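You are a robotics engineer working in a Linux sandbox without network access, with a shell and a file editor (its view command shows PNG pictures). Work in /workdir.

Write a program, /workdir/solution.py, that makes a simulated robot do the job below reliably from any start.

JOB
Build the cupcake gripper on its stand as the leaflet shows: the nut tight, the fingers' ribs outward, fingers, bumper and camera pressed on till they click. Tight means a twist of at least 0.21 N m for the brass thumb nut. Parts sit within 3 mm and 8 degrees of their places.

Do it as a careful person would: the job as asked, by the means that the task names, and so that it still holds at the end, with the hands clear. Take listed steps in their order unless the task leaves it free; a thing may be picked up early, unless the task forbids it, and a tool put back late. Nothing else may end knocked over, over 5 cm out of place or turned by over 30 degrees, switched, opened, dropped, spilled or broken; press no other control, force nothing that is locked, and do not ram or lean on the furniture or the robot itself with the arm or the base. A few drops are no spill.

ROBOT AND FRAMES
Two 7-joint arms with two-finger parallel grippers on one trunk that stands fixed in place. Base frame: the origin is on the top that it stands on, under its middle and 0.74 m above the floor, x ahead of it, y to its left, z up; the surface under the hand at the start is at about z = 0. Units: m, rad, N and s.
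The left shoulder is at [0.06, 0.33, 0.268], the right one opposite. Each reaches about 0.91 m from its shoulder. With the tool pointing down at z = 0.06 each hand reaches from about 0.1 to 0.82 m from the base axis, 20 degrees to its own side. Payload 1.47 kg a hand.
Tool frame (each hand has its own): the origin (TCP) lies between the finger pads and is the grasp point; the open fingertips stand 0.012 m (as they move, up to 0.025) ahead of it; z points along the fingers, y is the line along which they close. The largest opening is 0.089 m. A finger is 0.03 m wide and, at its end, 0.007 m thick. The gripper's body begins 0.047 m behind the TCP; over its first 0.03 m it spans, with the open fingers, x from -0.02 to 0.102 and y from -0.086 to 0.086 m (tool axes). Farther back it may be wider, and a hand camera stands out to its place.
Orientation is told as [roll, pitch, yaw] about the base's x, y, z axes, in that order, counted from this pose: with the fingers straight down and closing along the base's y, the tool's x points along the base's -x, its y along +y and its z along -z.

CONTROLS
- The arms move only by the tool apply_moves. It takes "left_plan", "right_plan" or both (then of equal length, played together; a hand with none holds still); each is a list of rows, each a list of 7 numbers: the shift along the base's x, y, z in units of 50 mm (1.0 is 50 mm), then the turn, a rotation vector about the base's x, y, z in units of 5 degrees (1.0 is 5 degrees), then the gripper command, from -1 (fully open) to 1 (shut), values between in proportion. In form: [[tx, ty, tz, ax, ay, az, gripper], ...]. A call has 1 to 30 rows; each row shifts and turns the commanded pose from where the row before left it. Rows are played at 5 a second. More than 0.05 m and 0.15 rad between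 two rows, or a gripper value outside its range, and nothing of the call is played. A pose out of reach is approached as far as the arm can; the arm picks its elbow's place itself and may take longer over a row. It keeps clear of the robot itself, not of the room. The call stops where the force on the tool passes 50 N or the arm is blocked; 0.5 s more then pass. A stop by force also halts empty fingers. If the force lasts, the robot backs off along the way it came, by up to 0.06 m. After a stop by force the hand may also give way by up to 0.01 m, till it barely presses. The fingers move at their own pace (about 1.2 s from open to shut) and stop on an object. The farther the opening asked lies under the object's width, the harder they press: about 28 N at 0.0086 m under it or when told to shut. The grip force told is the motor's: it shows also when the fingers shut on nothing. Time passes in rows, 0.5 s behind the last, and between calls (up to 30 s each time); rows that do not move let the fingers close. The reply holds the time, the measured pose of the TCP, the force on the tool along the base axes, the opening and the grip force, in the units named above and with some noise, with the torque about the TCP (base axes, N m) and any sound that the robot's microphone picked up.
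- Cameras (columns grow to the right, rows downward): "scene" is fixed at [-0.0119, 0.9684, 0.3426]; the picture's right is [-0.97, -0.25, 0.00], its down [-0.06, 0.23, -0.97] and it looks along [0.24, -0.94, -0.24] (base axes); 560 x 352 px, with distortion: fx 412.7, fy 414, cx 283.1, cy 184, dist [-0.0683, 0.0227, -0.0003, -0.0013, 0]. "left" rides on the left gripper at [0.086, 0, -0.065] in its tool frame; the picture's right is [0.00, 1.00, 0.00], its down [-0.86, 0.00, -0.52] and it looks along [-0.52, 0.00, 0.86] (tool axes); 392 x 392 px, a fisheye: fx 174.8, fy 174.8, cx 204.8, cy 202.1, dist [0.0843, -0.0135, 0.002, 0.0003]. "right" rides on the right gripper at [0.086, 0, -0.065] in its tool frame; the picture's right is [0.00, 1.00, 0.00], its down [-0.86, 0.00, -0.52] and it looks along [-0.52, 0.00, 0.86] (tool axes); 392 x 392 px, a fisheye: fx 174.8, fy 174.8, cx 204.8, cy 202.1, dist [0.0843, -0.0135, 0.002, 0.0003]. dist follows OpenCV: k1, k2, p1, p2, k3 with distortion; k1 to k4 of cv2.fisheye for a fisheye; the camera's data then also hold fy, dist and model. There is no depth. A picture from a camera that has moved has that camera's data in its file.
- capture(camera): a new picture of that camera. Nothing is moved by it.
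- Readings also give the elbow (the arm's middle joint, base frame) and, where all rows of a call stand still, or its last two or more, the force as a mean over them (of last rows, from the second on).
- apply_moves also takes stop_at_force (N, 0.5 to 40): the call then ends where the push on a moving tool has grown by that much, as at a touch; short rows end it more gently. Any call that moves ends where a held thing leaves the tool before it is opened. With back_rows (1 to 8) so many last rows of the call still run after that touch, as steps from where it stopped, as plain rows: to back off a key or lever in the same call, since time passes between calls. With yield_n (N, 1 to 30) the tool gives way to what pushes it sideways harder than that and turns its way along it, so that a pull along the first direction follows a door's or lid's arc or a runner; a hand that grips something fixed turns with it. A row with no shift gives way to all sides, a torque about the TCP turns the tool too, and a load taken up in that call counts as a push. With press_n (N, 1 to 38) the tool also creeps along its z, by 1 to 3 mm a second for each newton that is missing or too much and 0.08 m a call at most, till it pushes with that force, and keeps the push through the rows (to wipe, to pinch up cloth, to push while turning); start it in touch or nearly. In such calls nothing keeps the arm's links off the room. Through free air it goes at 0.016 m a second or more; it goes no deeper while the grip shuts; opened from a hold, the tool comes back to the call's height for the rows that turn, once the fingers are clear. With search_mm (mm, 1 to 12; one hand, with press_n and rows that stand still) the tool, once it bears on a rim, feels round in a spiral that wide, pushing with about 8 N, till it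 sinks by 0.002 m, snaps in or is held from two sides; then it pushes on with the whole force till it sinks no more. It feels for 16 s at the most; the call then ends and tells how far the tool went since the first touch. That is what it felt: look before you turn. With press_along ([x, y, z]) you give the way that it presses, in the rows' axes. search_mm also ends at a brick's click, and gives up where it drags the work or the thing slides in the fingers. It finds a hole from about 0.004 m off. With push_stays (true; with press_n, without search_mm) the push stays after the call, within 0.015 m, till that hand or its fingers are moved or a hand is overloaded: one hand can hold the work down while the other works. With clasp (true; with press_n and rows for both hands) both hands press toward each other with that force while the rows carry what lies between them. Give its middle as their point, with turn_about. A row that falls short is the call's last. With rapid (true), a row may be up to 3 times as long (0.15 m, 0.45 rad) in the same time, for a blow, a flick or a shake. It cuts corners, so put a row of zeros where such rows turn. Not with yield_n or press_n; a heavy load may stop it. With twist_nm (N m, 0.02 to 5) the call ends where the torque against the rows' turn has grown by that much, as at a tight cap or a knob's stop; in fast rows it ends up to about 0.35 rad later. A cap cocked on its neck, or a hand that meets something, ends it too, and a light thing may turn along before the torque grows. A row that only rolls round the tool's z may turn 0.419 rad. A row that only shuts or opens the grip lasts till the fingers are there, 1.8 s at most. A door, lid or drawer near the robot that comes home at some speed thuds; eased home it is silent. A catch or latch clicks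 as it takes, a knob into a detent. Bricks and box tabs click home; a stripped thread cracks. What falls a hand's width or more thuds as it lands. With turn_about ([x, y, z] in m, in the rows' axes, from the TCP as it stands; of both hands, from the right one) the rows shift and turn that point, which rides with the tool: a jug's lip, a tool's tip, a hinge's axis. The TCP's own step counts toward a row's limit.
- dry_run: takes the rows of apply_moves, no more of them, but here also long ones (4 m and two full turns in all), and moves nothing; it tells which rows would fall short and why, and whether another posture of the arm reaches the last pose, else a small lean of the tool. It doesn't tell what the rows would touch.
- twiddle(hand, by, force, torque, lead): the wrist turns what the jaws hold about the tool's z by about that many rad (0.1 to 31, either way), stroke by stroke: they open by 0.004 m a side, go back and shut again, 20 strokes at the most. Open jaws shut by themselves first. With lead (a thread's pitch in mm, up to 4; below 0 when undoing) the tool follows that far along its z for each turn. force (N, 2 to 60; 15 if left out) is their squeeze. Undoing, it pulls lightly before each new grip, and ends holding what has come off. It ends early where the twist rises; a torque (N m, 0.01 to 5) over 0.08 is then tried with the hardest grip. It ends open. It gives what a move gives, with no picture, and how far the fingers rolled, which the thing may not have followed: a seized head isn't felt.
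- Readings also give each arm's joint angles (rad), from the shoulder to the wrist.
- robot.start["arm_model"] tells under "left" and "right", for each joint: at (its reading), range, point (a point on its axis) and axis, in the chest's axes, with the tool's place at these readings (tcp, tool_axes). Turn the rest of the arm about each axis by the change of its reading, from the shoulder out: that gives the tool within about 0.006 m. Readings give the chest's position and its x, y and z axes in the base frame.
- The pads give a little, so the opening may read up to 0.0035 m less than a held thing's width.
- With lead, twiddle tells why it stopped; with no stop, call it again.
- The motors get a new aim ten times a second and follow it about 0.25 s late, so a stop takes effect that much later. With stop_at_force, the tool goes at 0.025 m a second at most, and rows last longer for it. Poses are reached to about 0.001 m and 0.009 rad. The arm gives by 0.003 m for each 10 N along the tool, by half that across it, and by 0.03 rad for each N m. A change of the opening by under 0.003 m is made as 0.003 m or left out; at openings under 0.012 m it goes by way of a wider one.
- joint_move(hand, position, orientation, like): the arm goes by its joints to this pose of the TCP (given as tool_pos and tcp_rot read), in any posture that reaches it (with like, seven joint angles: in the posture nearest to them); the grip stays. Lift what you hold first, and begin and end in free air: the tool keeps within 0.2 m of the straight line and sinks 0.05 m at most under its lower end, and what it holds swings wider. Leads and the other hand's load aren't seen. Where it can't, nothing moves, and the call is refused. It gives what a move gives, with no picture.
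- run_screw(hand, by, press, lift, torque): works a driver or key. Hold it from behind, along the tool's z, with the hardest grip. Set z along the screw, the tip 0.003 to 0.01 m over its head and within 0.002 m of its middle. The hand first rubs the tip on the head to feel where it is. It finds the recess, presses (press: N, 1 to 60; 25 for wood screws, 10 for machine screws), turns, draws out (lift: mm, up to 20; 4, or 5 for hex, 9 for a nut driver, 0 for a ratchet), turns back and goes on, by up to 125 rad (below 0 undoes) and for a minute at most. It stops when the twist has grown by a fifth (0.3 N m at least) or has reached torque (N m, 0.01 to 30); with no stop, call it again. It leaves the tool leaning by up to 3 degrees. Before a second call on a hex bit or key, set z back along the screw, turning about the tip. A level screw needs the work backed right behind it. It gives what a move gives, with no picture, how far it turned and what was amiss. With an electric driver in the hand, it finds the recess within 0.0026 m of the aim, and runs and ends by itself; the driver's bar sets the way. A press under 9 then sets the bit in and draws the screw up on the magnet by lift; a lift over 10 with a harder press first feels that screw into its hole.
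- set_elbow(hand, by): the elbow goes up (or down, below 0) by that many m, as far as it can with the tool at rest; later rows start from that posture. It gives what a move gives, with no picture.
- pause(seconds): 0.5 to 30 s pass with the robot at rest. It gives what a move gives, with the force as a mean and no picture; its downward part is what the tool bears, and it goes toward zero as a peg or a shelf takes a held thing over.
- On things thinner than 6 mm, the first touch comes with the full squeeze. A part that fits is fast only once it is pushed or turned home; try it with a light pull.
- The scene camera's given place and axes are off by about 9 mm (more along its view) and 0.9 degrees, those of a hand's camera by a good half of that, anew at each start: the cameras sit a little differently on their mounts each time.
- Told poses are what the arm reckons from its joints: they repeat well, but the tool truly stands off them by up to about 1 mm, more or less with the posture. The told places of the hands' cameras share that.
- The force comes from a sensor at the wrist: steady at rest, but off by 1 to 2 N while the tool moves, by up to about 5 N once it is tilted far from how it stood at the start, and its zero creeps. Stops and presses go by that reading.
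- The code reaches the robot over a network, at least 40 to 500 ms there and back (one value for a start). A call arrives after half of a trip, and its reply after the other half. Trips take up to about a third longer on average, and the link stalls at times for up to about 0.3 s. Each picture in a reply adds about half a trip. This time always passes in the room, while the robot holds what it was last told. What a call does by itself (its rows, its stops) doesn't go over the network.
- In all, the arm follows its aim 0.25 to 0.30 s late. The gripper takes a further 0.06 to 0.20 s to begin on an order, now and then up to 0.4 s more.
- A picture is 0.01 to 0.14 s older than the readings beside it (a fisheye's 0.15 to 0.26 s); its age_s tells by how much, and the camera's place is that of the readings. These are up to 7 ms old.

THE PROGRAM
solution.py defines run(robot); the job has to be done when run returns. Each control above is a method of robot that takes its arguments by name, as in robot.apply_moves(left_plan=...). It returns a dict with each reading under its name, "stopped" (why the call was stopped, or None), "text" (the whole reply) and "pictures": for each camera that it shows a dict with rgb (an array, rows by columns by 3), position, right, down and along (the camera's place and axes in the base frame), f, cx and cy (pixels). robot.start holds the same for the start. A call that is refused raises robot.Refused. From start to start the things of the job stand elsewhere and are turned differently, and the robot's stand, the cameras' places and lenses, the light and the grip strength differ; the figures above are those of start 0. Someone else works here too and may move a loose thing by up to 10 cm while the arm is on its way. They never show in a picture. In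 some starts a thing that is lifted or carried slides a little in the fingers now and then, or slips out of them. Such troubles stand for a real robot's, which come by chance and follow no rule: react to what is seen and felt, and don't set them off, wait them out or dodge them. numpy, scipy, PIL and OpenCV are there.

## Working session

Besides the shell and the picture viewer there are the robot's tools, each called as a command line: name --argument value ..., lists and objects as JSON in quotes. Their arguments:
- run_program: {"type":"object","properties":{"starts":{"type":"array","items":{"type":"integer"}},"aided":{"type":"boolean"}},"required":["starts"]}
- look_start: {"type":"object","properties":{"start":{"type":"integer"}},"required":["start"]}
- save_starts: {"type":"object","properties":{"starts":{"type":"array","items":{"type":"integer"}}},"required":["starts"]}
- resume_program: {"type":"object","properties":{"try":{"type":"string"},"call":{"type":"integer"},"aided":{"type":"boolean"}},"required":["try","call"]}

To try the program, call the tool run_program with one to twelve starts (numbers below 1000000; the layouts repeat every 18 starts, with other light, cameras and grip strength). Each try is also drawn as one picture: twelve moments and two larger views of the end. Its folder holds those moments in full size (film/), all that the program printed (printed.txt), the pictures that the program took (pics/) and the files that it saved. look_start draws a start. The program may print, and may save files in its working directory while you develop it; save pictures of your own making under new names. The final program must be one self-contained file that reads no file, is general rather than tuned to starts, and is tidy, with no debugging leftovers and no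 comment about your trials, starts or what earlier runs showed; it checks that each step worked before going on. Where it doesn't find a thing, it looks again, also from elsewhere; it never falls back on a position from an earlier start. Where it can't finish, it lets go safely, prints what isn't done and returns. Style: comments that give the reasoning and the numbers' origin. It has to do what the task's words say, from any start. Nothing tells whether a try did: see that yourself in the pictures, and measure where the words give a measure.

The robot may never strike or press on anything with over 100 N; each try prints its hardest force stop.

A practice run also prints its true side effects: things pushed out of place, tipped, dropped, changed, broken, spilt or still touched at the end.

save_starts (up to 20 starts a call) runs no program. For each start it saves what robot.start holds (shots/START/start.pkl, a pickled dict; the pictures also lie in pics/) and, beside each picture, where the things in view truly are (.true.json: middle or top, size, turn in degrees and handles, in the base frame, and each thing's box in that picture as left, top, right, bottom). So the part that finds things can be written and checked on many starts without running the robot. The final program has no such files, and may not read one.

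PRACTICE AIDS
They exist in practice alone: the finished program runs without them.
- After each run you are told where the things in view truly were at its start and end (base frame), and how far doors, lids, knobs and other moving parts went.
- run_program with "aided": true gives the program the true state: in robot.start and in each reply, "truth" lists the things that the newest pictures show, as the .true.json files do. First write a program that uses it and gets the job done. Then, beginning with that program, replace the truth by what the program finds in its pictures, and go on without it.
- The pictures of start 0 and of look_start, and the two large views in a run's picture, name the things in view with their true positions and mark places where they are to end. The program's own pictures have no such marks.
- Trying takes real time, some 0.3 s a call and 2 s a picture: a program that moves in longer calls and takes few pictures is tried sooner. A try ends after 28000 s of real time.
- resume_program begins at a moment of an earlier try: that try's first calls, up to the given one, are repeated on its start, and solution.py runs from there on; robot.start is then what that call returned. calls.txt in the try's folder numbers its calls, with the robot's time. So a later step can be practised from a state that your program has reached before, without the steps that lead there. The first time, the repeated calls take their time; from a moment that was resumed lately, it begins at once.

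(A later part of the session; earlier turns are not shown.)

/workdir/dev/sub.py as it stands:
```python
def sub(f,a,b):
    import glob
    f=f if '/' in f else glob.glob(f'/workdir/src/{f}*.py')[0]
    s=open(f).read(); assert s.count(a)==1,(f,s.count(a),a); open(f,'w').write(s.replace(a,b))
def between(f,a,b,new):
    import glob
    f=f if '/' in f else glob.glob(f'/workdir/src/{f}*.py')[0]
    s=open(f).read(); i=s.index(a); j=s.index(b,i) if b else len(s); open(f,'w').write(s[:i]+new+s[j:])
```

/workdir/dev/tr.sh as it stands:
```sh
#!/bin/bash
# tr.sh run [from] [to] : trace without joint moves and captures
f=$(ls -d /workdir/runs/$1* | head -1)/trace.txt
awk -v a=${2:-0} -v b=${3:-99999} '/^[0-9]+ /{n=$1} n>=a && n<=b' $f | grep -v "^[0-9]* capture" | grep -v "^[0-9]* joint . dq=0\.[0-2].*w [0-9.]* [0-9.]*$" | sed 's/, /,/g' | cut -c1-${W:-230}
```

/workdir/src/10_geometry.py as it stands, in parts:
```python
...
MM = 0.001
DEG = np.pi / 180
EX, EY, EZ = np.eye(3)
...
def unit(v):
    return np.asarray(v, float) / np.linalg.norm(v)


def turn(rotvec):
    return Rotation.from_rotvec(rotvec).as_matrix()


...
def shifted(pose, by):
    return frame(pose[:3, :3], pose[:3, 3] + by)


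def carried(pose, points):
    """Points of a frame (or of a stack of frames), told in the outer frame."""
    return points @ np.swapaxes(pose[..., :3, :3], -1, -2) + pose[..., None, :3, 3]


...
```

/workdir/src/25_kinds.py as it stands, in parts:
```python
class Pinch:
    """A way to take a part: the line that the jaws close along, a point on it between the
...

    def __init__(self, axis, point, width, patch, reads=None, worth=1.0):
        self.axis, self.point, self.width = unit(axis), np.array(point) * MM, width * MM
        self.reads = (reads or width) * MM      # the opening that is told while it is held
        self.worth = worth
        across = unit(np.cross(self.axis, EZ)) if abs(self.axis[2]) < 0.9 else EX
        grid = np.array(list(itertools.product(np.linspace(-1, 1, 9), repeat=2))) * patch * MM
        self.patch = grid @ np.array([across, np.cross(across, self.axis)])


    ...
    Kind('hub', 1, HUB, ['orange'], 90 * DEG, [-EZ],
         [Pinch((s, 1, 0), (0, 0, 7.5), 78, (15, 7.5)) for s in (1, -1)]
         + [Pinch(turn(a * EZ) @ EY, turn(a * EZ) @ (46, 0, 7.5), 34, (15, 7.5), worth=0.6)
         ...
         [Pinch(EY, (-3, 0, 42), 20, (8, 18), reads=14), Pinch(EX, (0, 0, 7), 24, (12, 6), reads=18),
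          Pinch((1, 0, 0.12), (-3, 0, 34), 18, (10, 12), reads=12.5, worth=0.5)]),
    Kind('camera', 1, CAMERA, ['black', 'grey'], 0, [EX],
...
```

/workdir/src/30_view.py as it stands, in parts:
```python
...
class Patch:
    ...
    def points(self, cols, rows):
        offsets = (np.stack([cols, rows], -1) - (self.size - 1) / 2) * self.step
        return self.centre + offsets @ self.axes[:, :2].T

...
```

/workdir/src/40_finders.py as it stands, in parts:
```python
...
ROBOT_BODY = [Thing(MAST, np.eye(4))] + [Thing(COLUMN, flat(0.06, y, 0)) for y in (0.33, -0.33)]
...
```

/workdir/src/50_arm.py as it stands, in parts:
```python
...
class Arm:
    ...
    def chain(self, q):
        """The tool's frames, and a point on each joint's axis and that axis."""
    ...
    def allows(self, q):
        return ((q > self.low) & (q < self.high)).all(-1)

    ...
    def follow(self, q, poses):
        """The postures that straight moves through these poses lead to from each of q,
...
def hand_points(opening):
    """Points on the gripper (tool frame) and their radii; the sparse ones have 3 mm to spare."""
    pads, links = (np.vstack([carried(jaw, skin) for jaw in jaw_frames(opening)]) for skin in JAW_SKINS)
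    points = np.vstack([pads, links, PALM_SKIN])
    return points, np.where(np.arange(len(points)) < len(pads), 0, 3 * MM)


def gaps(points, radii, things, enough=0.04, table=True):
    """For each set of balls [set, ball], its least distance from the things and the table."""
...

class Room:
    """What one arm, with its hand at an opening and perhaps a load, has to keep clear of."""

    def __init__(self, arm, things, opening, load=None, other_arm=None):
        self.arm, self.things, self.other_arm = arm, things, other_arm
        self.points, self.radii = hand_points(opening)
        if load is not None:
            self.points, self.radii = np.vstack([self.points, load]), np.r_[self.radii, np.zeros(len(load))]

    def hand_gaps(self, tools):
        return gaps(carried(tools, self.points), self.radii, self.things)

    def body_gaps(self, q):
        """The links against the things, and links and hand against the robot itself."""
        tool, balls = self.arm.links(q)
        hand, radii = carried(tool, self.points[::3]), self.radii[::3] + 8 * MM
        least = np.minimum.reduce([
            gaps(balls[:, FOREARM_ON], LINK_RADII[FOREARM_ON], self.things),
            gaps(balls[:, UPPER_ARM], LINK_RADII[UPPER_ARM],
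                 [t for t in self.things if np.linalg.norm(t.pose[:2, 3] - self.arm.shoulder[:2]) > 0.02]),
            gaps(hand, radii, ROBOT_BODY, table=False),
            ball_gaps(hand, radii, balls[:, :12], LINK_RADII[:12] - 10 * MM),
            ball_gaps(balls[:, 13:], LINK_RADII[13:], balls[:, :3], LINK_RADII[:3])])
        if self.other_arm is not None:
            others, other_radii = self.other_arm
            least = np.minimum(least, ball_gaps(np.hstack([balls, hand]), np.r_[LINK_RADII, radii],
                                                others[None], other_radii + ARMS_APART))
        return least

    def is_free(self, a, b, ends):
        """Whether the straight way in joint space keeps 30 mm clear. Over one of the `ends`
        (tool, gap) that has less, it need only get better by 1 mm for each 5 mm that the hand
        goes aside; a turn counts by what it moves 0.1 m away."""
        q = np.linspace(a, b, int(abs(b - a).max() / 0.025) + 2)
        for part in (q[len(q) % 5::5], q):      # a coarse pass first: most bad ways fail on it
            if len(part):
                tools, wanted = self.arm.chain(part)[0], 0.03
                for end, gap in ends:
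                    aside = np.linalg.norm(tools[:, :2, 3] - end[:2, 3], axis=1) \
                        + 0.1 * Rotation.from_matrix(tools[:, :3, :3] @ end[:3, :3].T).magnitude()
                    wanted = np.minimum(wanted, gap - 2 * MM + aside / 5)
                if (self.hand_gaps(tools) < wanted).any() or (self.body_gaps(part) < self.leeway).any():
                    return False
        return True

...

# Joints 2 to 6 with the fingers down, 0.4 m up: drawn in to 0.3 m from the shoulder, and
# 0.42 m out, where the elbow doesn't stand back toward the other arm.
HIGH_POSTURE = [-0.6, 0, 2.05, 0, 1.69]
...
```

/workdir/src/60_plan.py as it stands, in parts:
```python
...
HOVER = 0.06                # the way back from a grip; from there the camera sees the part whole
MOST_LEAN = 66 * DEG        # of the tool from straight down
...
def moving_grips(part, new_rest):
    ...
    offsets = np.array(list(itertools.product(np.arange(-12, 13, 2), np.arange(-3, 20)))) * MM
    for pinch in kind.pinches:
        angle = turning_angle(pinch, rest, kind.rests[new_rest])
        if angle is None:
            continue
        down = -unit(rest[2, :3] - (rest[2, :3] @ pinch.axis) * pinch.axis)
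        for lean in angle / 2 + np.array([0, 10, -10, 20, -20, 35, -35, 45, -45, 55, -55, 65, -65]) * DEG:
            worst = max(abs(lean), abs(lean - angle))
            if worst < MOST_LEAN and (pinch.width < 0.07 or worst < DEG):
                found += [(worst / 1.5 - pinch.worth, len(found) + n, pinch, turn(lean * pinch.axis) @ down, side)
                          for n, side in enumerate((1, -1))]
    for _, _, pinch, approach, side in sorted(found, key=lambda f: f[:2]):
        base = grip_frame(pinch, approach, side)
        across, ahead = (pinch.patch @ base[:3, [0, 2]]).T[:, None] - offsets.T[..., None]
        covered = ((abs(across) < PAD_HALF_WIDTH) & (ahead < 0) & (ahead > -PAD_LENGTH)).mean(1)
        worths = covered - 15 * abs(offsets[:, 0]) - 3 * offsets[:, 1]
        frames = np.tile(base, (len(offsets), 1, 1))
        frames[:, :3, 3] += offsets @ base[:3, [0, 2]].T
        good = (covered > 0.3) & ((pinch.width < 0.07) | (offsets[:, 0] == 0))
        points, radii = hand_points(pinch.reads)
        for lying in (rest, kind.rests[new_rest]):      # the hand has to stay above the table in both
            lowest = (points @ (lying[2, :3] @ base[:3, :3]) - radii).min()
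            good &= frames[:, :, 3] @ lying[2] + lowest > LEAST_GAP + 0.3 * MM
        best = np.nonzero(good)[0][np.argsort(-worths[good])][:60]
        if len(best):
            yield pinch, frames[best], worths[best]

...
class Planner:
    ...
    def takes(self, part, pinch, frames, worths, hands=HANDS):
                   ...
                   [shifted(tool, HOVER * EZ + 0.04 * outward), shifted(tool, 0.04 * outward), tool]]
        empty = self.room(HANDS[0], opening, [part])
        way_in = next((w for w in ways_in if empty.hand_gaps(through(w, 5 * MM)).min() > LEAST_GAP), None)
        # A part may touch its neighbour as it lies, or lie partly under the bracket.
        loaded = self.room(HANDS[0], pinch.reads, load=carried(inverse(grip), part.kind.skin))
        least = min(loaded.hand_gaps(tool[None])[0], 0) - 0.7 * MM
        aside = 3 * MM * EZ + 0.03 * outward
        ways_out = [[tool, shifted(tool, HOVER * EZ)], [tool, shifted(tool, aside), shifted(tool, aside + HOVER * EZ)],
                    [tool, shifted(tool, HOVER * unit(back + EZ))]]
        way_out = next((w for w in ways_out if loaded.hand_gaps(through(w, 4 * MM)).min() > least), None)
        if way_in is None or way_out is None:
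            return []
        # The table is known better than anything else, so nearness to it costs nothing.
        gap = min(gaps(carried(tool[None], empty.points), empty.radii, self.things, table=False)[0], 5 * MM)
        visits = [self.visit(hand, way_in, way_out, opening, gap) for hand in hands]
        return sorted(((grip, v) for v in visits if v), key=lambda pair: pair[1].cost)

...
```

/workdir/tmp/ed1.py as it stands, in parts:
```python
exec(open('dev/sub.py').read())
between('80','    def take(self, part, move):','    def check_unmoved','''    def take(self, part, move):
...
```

```bash
cd /workdir && export OMP_NUM_THREADS=1 && python3 - <<'EOF'
exec(open('dev/sub.py').read())
sub('25',"""    def __init__(self, axis, point, width, patch, reads=None, worth=1.0):
""","""    def __init__(self, axis, point, width, patch, reads=None, worth=1.0, wedged=False):
""")
sub('25',"        self.worth = worth\n","        self.worth, self.wedged = worth, wedged\n")
sub('25',"78, (15, 7.5)) for s in (1, -1)]","78, (15, 7.5), wedged=True) for s in (1, -1)]")
sub('25',"reads=12.5, worth=0.5)]),","reads=12.5, worth=0.5),\n          Pinch(EZ, (-8, 0, 38.5), 77.5, (4, 10), reads=72, worth=0.1)]),")
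sub('60',"if worst < MOST_LEAN and (pinch.width < 0.07 or worst < DEG):","if worst < (DEG if pinch.wedged else MOST_LEAN):")
sub('60',"((pinch.width < 0.07) | (offsets[:, 0] == 0))","((offsets[:, 0] == 0) | (not pinch.wedged))")
between('50','class Room','    def body_gaps','''class Room:
    """What one arm, with its hand at an opening and perhaps a load, has to keep clear of."""

    def __init__(self, arm, things, opening, load=None, other_arm=None):
        self.arm, self.things, self.other_arm = arm, things, other_arm
        self.points, self.radii = hand_points(opening)
        # The robot won't bring its hand right up to its own body.
        self.hand, self.hand_radii = self.points[::2], self.radii[::2] + 7 * MM
        if load is not None:
            self.points, self.radii = np.vstack([self.points, load]), np.r_[self.radii, np.zeros(len(load))]

    def hand_gaps(self, tools):
        return np.minimum(gaps(carried(tools, self.points), self.radii, self.things),
                          gaps(carried(tools, self.hand), self.hand_radii, ROBOT_BODY, table=False))

''')
sub('50',"        hand, radii = carried(tool, self.points[::3]), self.radii[::3] + 8 * MM\n","        hand, radii = carried(tool, self.hand), self.hand_radii\n")
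sub('50',"            gaps(hand, radii, ROBOT_BODY, table=False),\n","")
sub('50','"""The links against the things, and links and hand against the robot itself."""','"""The links against the things, and links and hand against the arms."""')
between('50','    def is_free','# Joints 2 to 6','''    def allows(self, q, ends):
        """Which postures keep the hand 30 mm clear, and the links 5 mm. Over one of the `ends`
        (tool, hand's gap, links' gap) that has less, it need only get better by 1 mm for each
        5 mm that the hand goes aside; a turn counts by what it moves 0.1 m away."""
        tools, for_hand, for_links = self.arm.chain(q)[0], 0.03, 5 * MM
        for end, hand_gap, body_gap in ends:
            aside = np.linalg.norm(tools[:, :2, 3] - end[:2, 3], axis=1) \\
                + 0.1 * Rotation.from_matrix(tools[:, :3, :3] @ end[:3, :3].T).magnitude()
            for_hand, for_links = np.minimum(for_hand, hand_gap - 2 * MM + aside / 5), min(for_links, body_gap - 2 * MM)
        return (self.hand_gaps(tools) > for_hand) & (self.body_gaps(q) > for_links)

    def is_free(self, a, b, ends):
        """Whether the straight way in joint space is allowed. Most bad ways fail on a coarse first pass."""
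        q = np.linspace(a, b, int(abs(b - a).max() / 0.025) + 5)
        return self.allows(q[2::5], ends).all() and self.allows(q, ends).all()

    def stops(self, q, goal, directions):
        """Postures for a way that begins or ends at q: along straight lines from there, and
        drawn in toward a high posture."""
        tool, stops = self.arm.chain(q)[0][0], []
        for direction in directions:
            trail, _ = self.arm.follow([q], [shifted(tool, far * direction) for far in np.arange(1, 13) * 0.02])
            stops += list(trail[2::3, 0])
        for first, last in ((q[0], q[6]), (q[0], goal[6]), (0.0, q[6])):
            high = np.array([first, *HIGH_POSTURE, last])
            stops += [high, (q + high) / 2]
        return [stop for stop in stops if self.arm.allows(stop)]

    def route(self, start, goal):
        """Postures from start to goal between which the joints can move straight, or None.
        If rising won't get the hand out of a tight spot, it may slant off to any side."""
        both = np.array([start, goal])
        tools = self.arm.chain(both)[0]
        ends = list(zip(tools, self.hand_gaps(tools), self.body_gaps(both)))
        for directions in ([EZ], [EZ] + [turn(a * EZ) @ unit((2, 0, 1)) for a in np.arange(0, 360, 45) * DEG]):
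            stops = np.array(self.stops(start, goal, directions) + self.stops(goal, goal, directions))
            way = self.shortest(np.vstack([both, stops[self.allows(stops, ends)]]), ends)
            if way is not None:
                return way
        return None

    def shortest(self, nodes, ends):
        """The shortest free way from the first posture to the second by way of the others.
        A leg is only checked when a shortest way wants it."""
        lengths = np.linalg.norm((nodes[:, None] - nodes) * (1, 1, 0.7, 0.7, 0.4, 0.4, 0.25), axis=2) + 0.15
        checked = set()
        for _ in range(400):
            before = dijkstra(lengths, indices=0, return_predecessors=True)[1]
            if before[1] < 0:
                return None
            way = [1]
            while way[0]:
                way.insert(0, before[way[0]])
            for i, j in zip(way, way[1:]):
                if (i, j) not in checked and not self.is_free(nodes[i], nodes[j], ends):
                    lengths[i, j] = lengths[j, i] = np.inf
                    break
                checked.add((i, j))
            else:
                return nodes[way]
        return None


''')
sub('60',"[tool, shifted(tool, HOVER * unit(back + EZ))]]","[tool, shifted(tool, HOVER * unit(back + EZ))], [tool, shifted(tool, 3 * MM * EZ), shifted(tool, HOVER * back)]]")
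EOF
(timeout 570 python3 dev/plantest.py 6 14 0 > tmp/p0.txt 2>&1 &  timeout 570 python3 dev/plantest.py 11 17 > tmp/p1.txt 2>&1; wait); cat tmp/p0.txt tmp/p1.txt
```

```text
6: hub[r] mou[lp2,r] mou[lp0/20(c1.8),r] mou[rp0/9,l] mou[l] dis[l] nut[l] bum[l] fin[rp3/9,lp1/25(C2.1),r] fin[rp2/65(c1.6),l] fin[lp1/24(C2.1),r] fin[lp1/24(c1.7)(C2.2),l] cam[rp0/45(C1.8),l/15] 29
14: hub[r] mou[l] mou[l] mou[rp0/34(c1.6),r] mou[r] dis[l] nut[r] bum[r] fin[rp1/24(C1.6),r] fin[rp1/24(C1.6),r] fin[lp1/24(C2.1),r] fin[lp1,rp1/25(c2.0)(C1.9),r] cam[rp1/28,l/15] 22
0: hub[r] mou[rp0/9,r] mou[r] mou[l] mou[lp0/20(c2.9),r] dis[lp10,r] nut[r] bum[l] fin[lp1,rp1/25(C1.7),l] fin[rp1,lp1/25(C1.8),r] fin[rp1/24(C1.7),l] fin[rp1/24(C1.7),l] cam[lp0/45,l/15] 27
11: hub[r] mou[lp2,l] mou[l] mou[l] mou[rp0/35(c1.8)(C3.5)(t122),l] dis[l] nut[r] bum[l] fin[lp1,rp1/25(C2.0),l] fin[lp1/24(C2.2),l] fin[lp1/24(C2.2),l] fin[rp1/24(C2.0),l] cam[rp0/45(c2.1),l/15] 144
17: hub[r] mou[r(c2.4)] mou[r] mou[l] mou[lp0/34(c2.9),r] dis[r] nut[r] bum[l] fin[lp1/24(C2.0),r] fin[lp1/24(C2.6),r] fin[lp1,lp1/25(C2.0),r] fin[lp1/24(C2.1),r] cam[rp0/45(c2.5)(t25),l/15] 48
```

```bash
cd /workdir && for s in 0 3; do grep -B2 -A0 -h "press_=" runs/015_start$s/trace.txt | grep -v "^--" | grep -v capture | sed 's/, /,/g; s/press_=\[0,0,-1\]//; s/ r \[[^]]*\]//; s/Tz [-0-9.]*//; s/g=1.0//' | cut -c1-210 | tail -44; echo; done
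```

```text
179 apply r  press_=8 n=3 d=[0.0,0.0,0.0]  p [296.4,72.6,110.8] F [0.0,0.6,-0.4]  w 24.0 28.2
249 apply r stop_a=5 n=2 d=[-0.2,0.6,-0.8]  p [340.2,71.5,155.4] F [0.5,0.4,-0.8]  w 29.3 27.5
250 apply r stop_a=4 n=11 d=[-0.1,-0.6,-24.9]  p [340.3,71.9,151.5] F [0.5,0.2,-0.3]  w 28.5 27.9 stopped in row 4 (right hand): FORCE
251 apply r  press_=8 n=3 d=[0.0,0.0,0.0]  p [340.3,72.1,151.4] F [-1.1,-1.4,8.0]  w 28.5 27.4
252 apply r  press_=8 search=3 n=3 d=[0.0,0.0,0.0]  p [338.8,68.6,131.7] F [0.8,0.7,0.3]  w 28.5 28.0 the right tool went since the first touch: [-0.0017,-0.0036,-0.0197] stopped in row 3 (right hand): it sank 
283 apply r stop_a=5 n=2 d=[-0.2,0.3,0.5]  p [339.5,71.7,156.4] F [0.8,0.7,-0.1]  w 31.5 27.8
284 apply r stop_a=4 n=8 d=[0.4,-0.9,-15.6]  p [339.9,71.5,154.7] F [0.8,0.5,0.4]  w 31.5 27.9 stopped in row 3 (right hand): FORCE
285 apply r  press_=8 n=3 d=[0.0,0.0,0.0]  p [340.3,72.6,154.1] F [0.4,0.0,7.3]  w 31.5 28.4
286 apply r  press_=20 search=3 n=3 d=[0.0,0.0,0.0]  p [343.5,80.1,135.4] F [0.3,0.2,1.6]  w 31.2 27.7 the right tool went since the first touch: [0.0033,0.0077,-0.0185] stopped in row 3 (right hand): it sank a
287 apply r  press_=20 search=5 n=3 d=[0.0,0.0,0.0]  p [348.6,83.4,128.3] F [3.7,9.1,5.4]  w 31.5 28.1 the right tool went since the first touch: [0.003,0.0017,-0.0046]
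307 apply r stop_a=5 n=4 d=[0.0,0.2,-34.1]  p [340.1,70.5,155.4] F [1.0,0.5,0.0]  w 31.5 27.6
308 apply r stop_a=4 n=8 d=[-0.3,0.1,-15.0]  p [340.5,70.9,147.9] F [2.1,1.3,-0.2]  w 31.5 28.3 stopped in row 5 (right hand): FORCE
309 apply r  press_=8 n=3 d=[0.0,0.0,0.0]  p [340.6,71.5,143.2] F [2.0,-0.9,6.5]  w 31.5 27.5
310 apply r  press_=20 search=3 n=3 d=[0.0,0.0,0.0]  p [342.1,72.1,139.2] F [2.1,0.8,0.1]  w 31.5 27.5 the right tool went since the first touch: [0.0014,0.0007,-0.0041] heard: snap stopped in row 3 (right hand
374 apply r stop_a=5 n=2 d=[0.1,-1.1,-0.1]  p [338.4,29.4,167.4] F [1.1,0.7,-0.1]  w 20.0 27.4
375 apply r stop_a=4 n=8 d=[-0.1,-0.2,-16.1]  p [338.3,29.7,153.5] F [1.0,2.1,1.2]  w 20.0 27.7 stopped in row 8 (right hand): FORCE
376 apply r  press_=8 n=3 d=[0.0,0.0,0.0]  p [338.6,30.2,153.3] F [-1.0,-0.9,8.1]  w 20.0 28.2
377 apply r  press_=25 search=3 n=3 d=[0.0,0.0,0.0]  p [337.0,31.9,152.9] F [4.8,4.5,8.6]  w 20.0 27.9 the right tool went since the first touch: [-0.0018,0.0014,-0.0004]
378 apply r  press_=25 search=5 n=3 d=[0.0,0.0,0.0]  p [338.5,32.9,152.5] F [2.3,1.4,6.5]  w 20.0 27.4 the right tool went since the first touch: [0.0015,0.0013,-0.0005]
402 apply r stop_a=5 n=2 d=[-0.0,0.5,-0.6]  p [338.4,29.3,166.6] F [1.6,0.8,0.7]  w 20.0 27.4
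403 apply r stop_a=4 n=8 d=[-0.1,0.3,-15.3]  p [338.5,29.6,161.2] F [1.5,0.9,1.1]  w 20.0 27.6 stopped in row 5 (right hand): FORCE
404 apply r  press_=8 n=3 d=[0.0,0.0,0.0]  p [338.2,30.7,157.8] F [0.8,3.1,2.2]  w 20.0 28.1
405 apply r  press_=25 search=3 n=3 d=[0.0,0.0,0.0]  p [339.8,30.9,153.3] F [-3.0,1.6,9.7]  w 20.0 27.9 the right tool went since the first touch: [0.0014,0.0,-0.0004]
406 apply r  press_=25 search=5 n=3 d=[0.0,0.0,0.0]  p [340.2,34.4,152.8] F [-4.4,2.0,5.6]  w 20.0 27.9 the right tool went since the first touch: [0.0003,0.0036,-0.0004]
429 apply r stop_a=5 n=2 d=[-0.8,-0.4,0.8]  p [338.1,29.8,167.4] F [1.6,0.7,0.5]  w 20.0 27.7
430 apply r stop_a=4 n=8 d=[0.2,-0.2,-16.3]  p [338.2,29.1,161.2] F [1.3,0.6,1.5]  w 20.0 28.4 stopped in row 5 (right hand): FORCE
431 apply r  press_=8 n=3 d=[0.0,0.0,0.0]  p [338.6,29.6,161.0] F [0.0,-1.4,8.1]  w 20.0 28.5
432 apply r  press_=25 search=3 n=3 d=[0.0,0.0,0.0]  p [338.4,32.0,152.1] F [1.4,0.9,1.6]  w 20.0 28.2 the right tool went since the first touch: [-0.0002,0.002,-0.0087] heard: snap stopped in row 3 (right hand
488 apply l stop_a=5 n=4 d=[-0.2,-0.1,-34.6]  p [381.5,69.0,166.5] F [1.2,-0.7,0.4]  w 20.0 27.9
489 apply l stop_a=4 n=8 d=[-0.0,0.1,-16.3]  p [381.1,68.5,157.6] F [0.3,-1.4,-1.0]  w 20.0 27.6 stopped in row 6 (left hand): FORCE
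490 apply l  press_=8 n=3 d=[0.0,0.0,0.0]  p [381.2,68.4,152.4] F [-0.2,-0.9,3.4]  w 20.0 28.1
491 apply l  press_=25 search=3 n=3 d=[0.0,0.0,0.0]  p [379.8,69.0,151.0] F [2.0,-2.8,0.6]  w 20.0 27.6 the left tool went since the first touch: [-0.0013,0.0006,-0.0014] heard: snap stopped in row 3 (left hand
537 apply l stop_a=5 n=2 d=[-0.8,-0.7,-0.4]  p [297.8,70.5,166.4] F [1.2,-0.4,-0.2]  w 20.0 27.8
538 apply l stop_a=4 n=8 d=[0.2,0.8,-15.2]  p [297.3,70.9,161.0] F [0.8,0.0,1.4]  w 20.0 28.4 stopped in row 5 (left hand): FORCE
539 apply l  press_=8 n=3 d=[0.0,0.0,0.0]  p [298.0,70.4,160.8] F [-1.1,1.8,8.6]  w 20.0 27.6
540 apply l  press_=25 search=3 n=3 d=[0.0,0.0,0.0]  p [300.7,72.0,152.5] F [1.2,-1.1,0.6]  w 20.0 27.5 the left tool went since the first touch: [0.0025,0.0019,-0.0087] heard: snap stopped in row 3 (left hand)
601 apply l stop_a=5 n=4 d=[0.2,0.7,-33.8]  p [340.8,112.5,167.2] F [1.3,-0.1,0.4]  w 20.0 27.9
602 apply l stop_a=4 n=8 d=[0.0,0.2,-16.1]  p [341.3,111.4,156.2] F [2.8,-3.6,-1.8]  w 20.0 28.7 stopped in row 7 (left hand): FORCE
603 apply l  press_=8 n=3 d=[0.0,0.0,0.0]  p [341.6,111.5,153.0] F [0.6,-1.8,6.3]  w 20.0 28.1
604 apply l  press_=25 search=3 n=3 d=[0.0,0.0,0.0]  p [340.0,109.1,151.6] F [2.5,-0.3,1.7]  w 20.0 28.4 the left tool went since the first touch: [-0.0015,-0.0023,-0.0012] heard: snap stopped in row 3 (left ha
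763 apply l stop_a=5 n=4 d=[0.1,-0.1,-34.6]  p [281.9,7.3,95.9] F [1.4,0.0,0.9]  w 23.5 27.8
764 apply l stop_a=4 n=8 d=[0.1,0.0,-17.2]  p [282.4,6.8,81.0] F [1.5,0.4,2.0]  w 23.5 27.5 stopped in row 8 (left hand): FORCE
765 apply l  press_=8 n=3 d=[0.0,0.0,0.0]  p [282.6,6.6,80.8] F [0.1,2.7,8.8]  w 23.5 28.0
766 apply l  press_=25 search=3 n=3 d=[0.0,0.0,0.0]  p [282.3,8.0,79.5] F [1.8,-0.4,1.7]  w 23.5 28.1 the left tool went since the first touch: [-0.0004,0.0013,-0.0011] heard: snap stopped in row 3 (left hand):

126 apply l stop_a=5 n=4 d=[0.2,-1.0,-33.9]  p [340.9,24.3,127.6] F [0.2,-0.2,0.4]  w 24.0 27.8
127 apply l stop_a=4 n=9 d=[-0.3,-0.1,-19.9]  p [341.2,23.2,124.1] F [-0.3,0.5,2.5]  w 24.0 28.2 stopped in row 5 (left hand): FORCE
128 apply l  press_=8 n=3 d=[0.0,0.0,0.0]  p [341.3,23.1,123.5] F [-1.6,0.5,7.7]  w 24.0 27.9
129 apply l  press_=10 search=3 n=3 d=[0.0,0.0,0.0]  p [338.1,27.4,113.3] F [0.3,0.4,2.3]  w 24.0 27.9 the left tool went since the first touch: [-0.0032,0.0043,-0.01] stopped in row 3 (left hand): it sank and 
169 apply l stop_a=5 n=4 d=[0.4,-0.5,-33.5]  p [340.4,69.3,157.3] F [0.3,0.2,0.0]  w 29.4 27.9
170 apply l stop_a=4 n=12 d=[-0.2,0.0,-26.4]  p [340.4,69.7,151.6] F [-0.4,0.9,0.9]  w 29.4 27.5 stopped in row 4 (left hand): FORCE
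171 apply l  press_=8 n=3 d=[0.0,0.0,0.0]  p [340.7,69.1,151.0] F [-1.6,3.5,6.1]  w 29.4 28.3
172 apply l  press_=8 search=3 n=3 d=[0.0,0.0,0.0]  p [339.2,70.7,131.9] F [0.3,0.6,0.9]  w 29.4 27.7 the left tool went since the first touch: [-0.0012,0.0016,-0.019] stopped in row 3 (left hand): it sank and 
225 apply r stop_a=5 n=4 d=[0.2,-0.7,-34.0]  p [339.4,71.1,156.1] F [0.0,0.2,-0.2]  w 31.7 27.9
226 apply r stop_a=4 n=8 d=[-0.3,-0.4,-15.3]  p [339.8,70.7,144.0] F [0.1,0.0,0.7]  w 31.7 28.1 stopped in row 7 (right hand): FORCE
227 apply r  press_=8 n=3 d=[0.0,0.0,0.0]  p [340.2,70.8,143.8] F [-0.9,-1.3,8.1]  w 31.7 27.5
228 apply r  press_=20 search=3 n=3 d=[0.0,0.0,0.0]  p [340.1,70.2,142.5] F [0.1,0.2,0.2]  w 31.7 28.0 the right tool went since the first touch: [-0.0004,-0.0009,-0.0013] heard: snap stopped in row 3 (right ha
280 apply l stop_a=5 n=4 d=[0.3,0.9,-33.7]  p [340.3,26.9,167.2] F [0.2,0.3,0.5]  w 19.8 27.8
281 apply l stop_a=4 n=8 d=[0.3,0.3,-16.3]  p [341.0,26.5,161.1] F [0.0,0.2,1.3]  w 19.8 27.7 stopped in row 5 (left hand): FORCE
282 apply l  press_=8 n=3 d=[0.0,0.0,0.0]  p [341.4,26.2,160.9] F [-1.9,2.2,8.6]  w 19.8 27.5
283 apply l  press_=25 search=3 n=3 d=[0.0,0.0,0.0]  p [339.2,29.1,152.4] F [-0.2,-0.3,1.8]  w 19.8 28.0 the left tool went since the first touch: [-0.0021,0.0031,-0.0087] heard: snap stopped in row 3 (left han
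343 apply l stop_a=5 n=4 d=[0.4,-0.4,-33.4]  p [381.9,69.3,167.6] F [0.1,0.5,0.5]  w 19.8 28.0
344 apply l stop_a=4 n=8 d=[-0.2,0.1,-16.3]  p [382.1,69.7,159.5] F [-0.1,1.1,1.0]  w 19.8 28.0 stopped in row 6 (left hand): FORCE
345 apply l  press_=8 n=3 d=[0.0,0.0,0.0]  p [382.0,69.6,155.2] F [-0.6,1.6,0.8]  w 19.8 27.6
346 apply l  press_=25 search=3 n=3 d=[0.0,0.0,0.0]  p [379.4,71.2,152.4] F [0.3,0.1,1.0]  w 19.8 27.8 the left tool went since the first touch: [-0.003,0.0018,-0.0012] heard: snap stopped in row 3 (left hand):
384 apply l stop_a=5 n=2 d=[-0.3,0.3,-0.6]  p [339.1,111.7,166.3] F [0.3,0.2,0.1]  w 19.8 28.2
385 apply l stop_a=4 n=8 d=[0.2,-0.6,-15.3]  p [339.9,111.5,157.0] F [0.6,1.4,1.4]  w 19.8 27.9 stopped in row 7 (left hand): FORCE
386 apply l  press_=8 n=3 d=[0.0,0.0,0.0]  p [339.9,111.3,156.8] F [0.0,4.0,8.6]  w 19.8 28.1
387 apply l  press_=25 search=3 n=3 d=[0.0,0.0,0.0]  p [339.9,111.3,155.4] F [-0.2,0.3,1.0]  w 19.8 28.1 the left tool went since the first touch: [0.0002,0.0003,-0.0015] heard: snap stopped in row 3 (left hand
421 apply l stop_a=5 n=4 d=[-0.0,-0.3,-33.8]  p [297.8,68.0,167.0] F [0.2,0.2,0.0]  w 19.8 28.0
422 apply l stop_a=4 n=8 d=[0.2,0.1,-16.1]  p [298.3,67.7,160.9] F [0.1,0.4,1.3]  w 19.8 28.3 stopped in row 5 (left hand): FORCE
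423 apply l  press_=8 n=3 d=[0.0,0.0,0.0]  p [298.6,66.9,160.4] F [-1.6,2.2,8.8]  w 19.8 27.8
424 apply l  press_=25 search=3 n=3 d=[0.0,0.0,0.0]  p [300.0,71.7,152.2] F [0.7,0.1,1.1]  w 19.8 28.0 the left tool went since the first touch: [0.0012,0.0049,-0.0087] heard: snap stopped in row 3 (left hand):
547 apply l stop_a=5 n=2 d=[-0.8,0.3,-0.3]  p [281.4,7.7,96.1] F [0.4,0.6,0.6]  w 23.7 28.0
548 apply l stop_a=4 n=8 d=[0.3,-0.0,-17.0]  p [281.9,8.0,81.5] F [0.2,1.0,1.8]  w 23.7 28.0 stopped in row 8 (left hand): FORCE
549 apply l  press_=8 n=3 d=[0.0,0.0,0.0]  p [282.1,7.8,81.4] F [-1.1,3.2,8.7]  w 23.7 28.0
550 apply l  press_=25 search=3 n=3 d=[0.0,0.0,0.0]  p [281.7,9.1,80.2] F [1.8,-0.8,1.0]  w 23.7 27.5 the left tool went since the first touch: [-0.0005,0.0014,-0.001] heard: snap stopped in row 3 (left hand): 
```

```bash
cd /workdir && W=330 dev/tr.sh 015_start0 252 268 | cut -c1-330; grep -h "twidd" runs/015_start[23]/trace.txt | cut -c1-400; grep -n "twiddle" -A12 runs/015_start0/calls.txt | head -30 | cut -c1-300
```

```text
252 apply r press_=[0,0,-1] press_=8 search=3 n=3 d=[0.0,0.0,0.0] g=1.0 p [338.8,68.6,131.7] r [-0.1,1.4,-135.1] F [0.8,0.7,0.3] Tz 0.0 w 28.5 28.0 the right tool went since the first touch: [-0.0017,-0.0036,-0.0197] stopped in row 3 (right hand): it sank and bears again,or is held from two sides
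253 apply r n=3 d=[0.0,0.0,0.0] g=-0.02 p [338.8,68.6,131.7] r [-0.1,1.5,-135.1] F [0.6,0.6,-0.1] Tz 0.01 w 45.5 0.0
254 apply r n=5 d=[0.0,0.0,60.0] g=-0.02 p [338.3,68.5,191.2] r [-0.1,1.5,-135.1] F [0.4,0.6,-0.2] Tz -0.01 w 45.5 0.2
INSPECT nut@[340.0,70.0,104.0] y45 r0 d0.18 [0.73 0.55]  truth[-0.0,-0.0,7.0] yaw152.0 tilt0 hub hub@[339.5,70.8,73.5] y89 r0 d0.17  truth[0.5,-0.8,0.5] yaw87.0 tilt0
256 apply r n=3 d=[0.0,0.0,0.0] g=0.05 p [338.4,68.5,192.0] r [-0.1,1.5,-135.1] F [0.5,0.4,-0.1] Tz -0.01 w 41.5 0.0
257 apply r stop_a=5 n=5 d=[1.4,2.1,-48.3] g=0.05 p [339.7,70.5,142.8] r [-0.2,0.2,-135.1] F [0.4,0.6,-0.1] Tz 0.01 w 41.5 0.1
258 apply r stop_a=5 n=2 d=[0.1,0.1,0.9] g=0.05 p [339.8,70.5,143.9] r [0.0,-0.4,-135.1] F [0.3,0.7,0.0] Tz 0.0 w 41.5 0.0
259 apply r stop_a=5 n=6 d=[0.0,0.1,-12.2] g=0.05 p [340.2,70.8,131.8] r [0.2,0.0,-135.1] F [0.6,0.5,-0.1] Tz 0.0 w 41.5 0.0
260 twidd r by=14 force=15 torque=0.3 lead=2 p [339.4,70.4,128.6] r [0.6,0.5,142.4] F [0.8,0.6,0.0] Tz -0.02 w 42.8 0.0 fingers rolled: 13.998 strokes: 6
261 twidd r by=14 force=15 torque=0.3 lead=2 p [339.5,70.4,125.4] r [1.5,-0.4,-119.7] F [0.9,0.7,0.2] Tz -0.01 w 42.8 0.0 fingers rolled: 13.998 strokes: 6
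262 twidd r by=14 force=15 torque=0.3 lead=2 p [339.8,70.3,120.9] r [0.5,0.1,-139.9] F [1.2,0.5,-0.1] Tz -0.01 w 43.2 0.1 fingers rolled: 10.332 strokes: 7 stopped: the twist at the wrist rose to the torque asked for
263 apply r n=3 d=[0.0,0.0,0.0] g=1.0 p [339.8,70.2,120.9] r [0.5,0.1,-139.9] F [1.0,0.7,0.2] Tz 0.02 w 28.0 27.7
264 apply r twist_=0.26 n=10 d=[0.0,0.0,0.0] g=1.0 p [339.8,70.3,120.8] r [0.4,0.1,-140.8] F [1.4,0.9,0.0] Tz -0.2 w 28.0 27.5 stopped in row 3 (right hand): the torque grew by the amount asked
265 apply r n=3 d=[0.0,0.0,0.0] g=0.01 p [339.8,70.2,120.8] r [0.4,0.1,-140.4] F [1.2,0.5,0.1] Tz -0.01 w 44.5 0.0
266 apply r n=6 d=[0.0,0.0,70.0] g=0.01 p [340.2,69.8,191.0] r [0.4,0.1,-140.4] F [1.1,0.8,-0.3] Tz -0.01 w 44.5 0.1
INSPECT nut@[340.0,70.0,104.0] y45 r0 d0.18 [0.77 0.56]  truth[-0.0,-0.0,-0.0] yaw112.0 tilt0 hub hub@[339.5,70.8,73.5] y89 r0 d0.17  truth[0.5,-0.8,0.5] yaw87.0 tilt0
STATE 267 bumper
CHOSE bumper@[425.1,-166.2,8.5] y0 r0 d0.23 right pinch1 lean0 open52 cost0.0/0.0 final=True goal[340.0,70.0,114.0] cpu31
239 twidd r by=14 force=15 torque=0.3 lead=2 p [340.3, -30.0, 127.8] r [0.8, -0.7, 142.4] F [-0.3, -0.1, -0.1] Tz 0.02 w 43.6 0.1 fingers rolled: 13.998 strokes: 6
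240 twidd r by=14 force=15 torque=0.3 lead=2 p [340.1, -30.2, 124.0] r [-0.8, -1.1, -119.8] F [0.1, -0.2, -0.3] Tz 0.01 w 42.3 0.0 fingers rolled: 13.998 strokes: 6
241 twidd r by=14 force=15 torque=0.3 lead=2 p [340.8, -30.6, 121.4] r [-1.7, -0.7, -64.9] F [0.2, -0.1, -0.1] Tz 0.01 w 42.3 0.2 fingers rolled: 10.297 strokes: 7 stopped: the twist at the wrist rose to the torque asked for
180 twidd l by=14 force=15 torque=0.3 lead=2 p [339.6, 69.8, 128.8] r [-0.7, -0.5, 52.6] F [0.1, 0.1, 0.7] Tz 0.0 w 44.8 0.0 fingers rolled: 13.998 strokes: 6
181 twidd l by=14 force=15 torque=0.3 lead=2 p [339.6, 69.9, 125.7] r [-0.6, 0.7, 150.0] F [0.1, -0.1, 0.7] Tz -0.01 w 44.8 0.0 fingers rolled: 13.998 strokes: 6
182 twidd l by=14 force=15 torque=0.3 lead=2 p [339.7, 69.8, 122.4] r [-0.9, 0.4, 152.7] F [0.0, 0.0, 1.0] Tz -0.01 w 44.5 0.1 fingers rolled: 10.14 strokes: 6 stopped: the twist at the wrist rose to the torque asked for
260:260 517.2 s twiddle
261:261 578.2 s twiddle
262:262 638.2 s twiddle
263-263 640.1 s apply_moves
264-264 641.3 s apply_moves
265-265 643.0 s apply_moves
266-266 644.9 s apply_moves
267-267 645.1 s capture
268-268 649.9 s joint_move
269-269 651.0 s joint_move
270-270 652.5 s apply_moves
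271-271 652.7 s capture
272-272 655.9 s apply_moves
273-273 657.0 s apply_moves
274-274 658.1 s apply_moves
```

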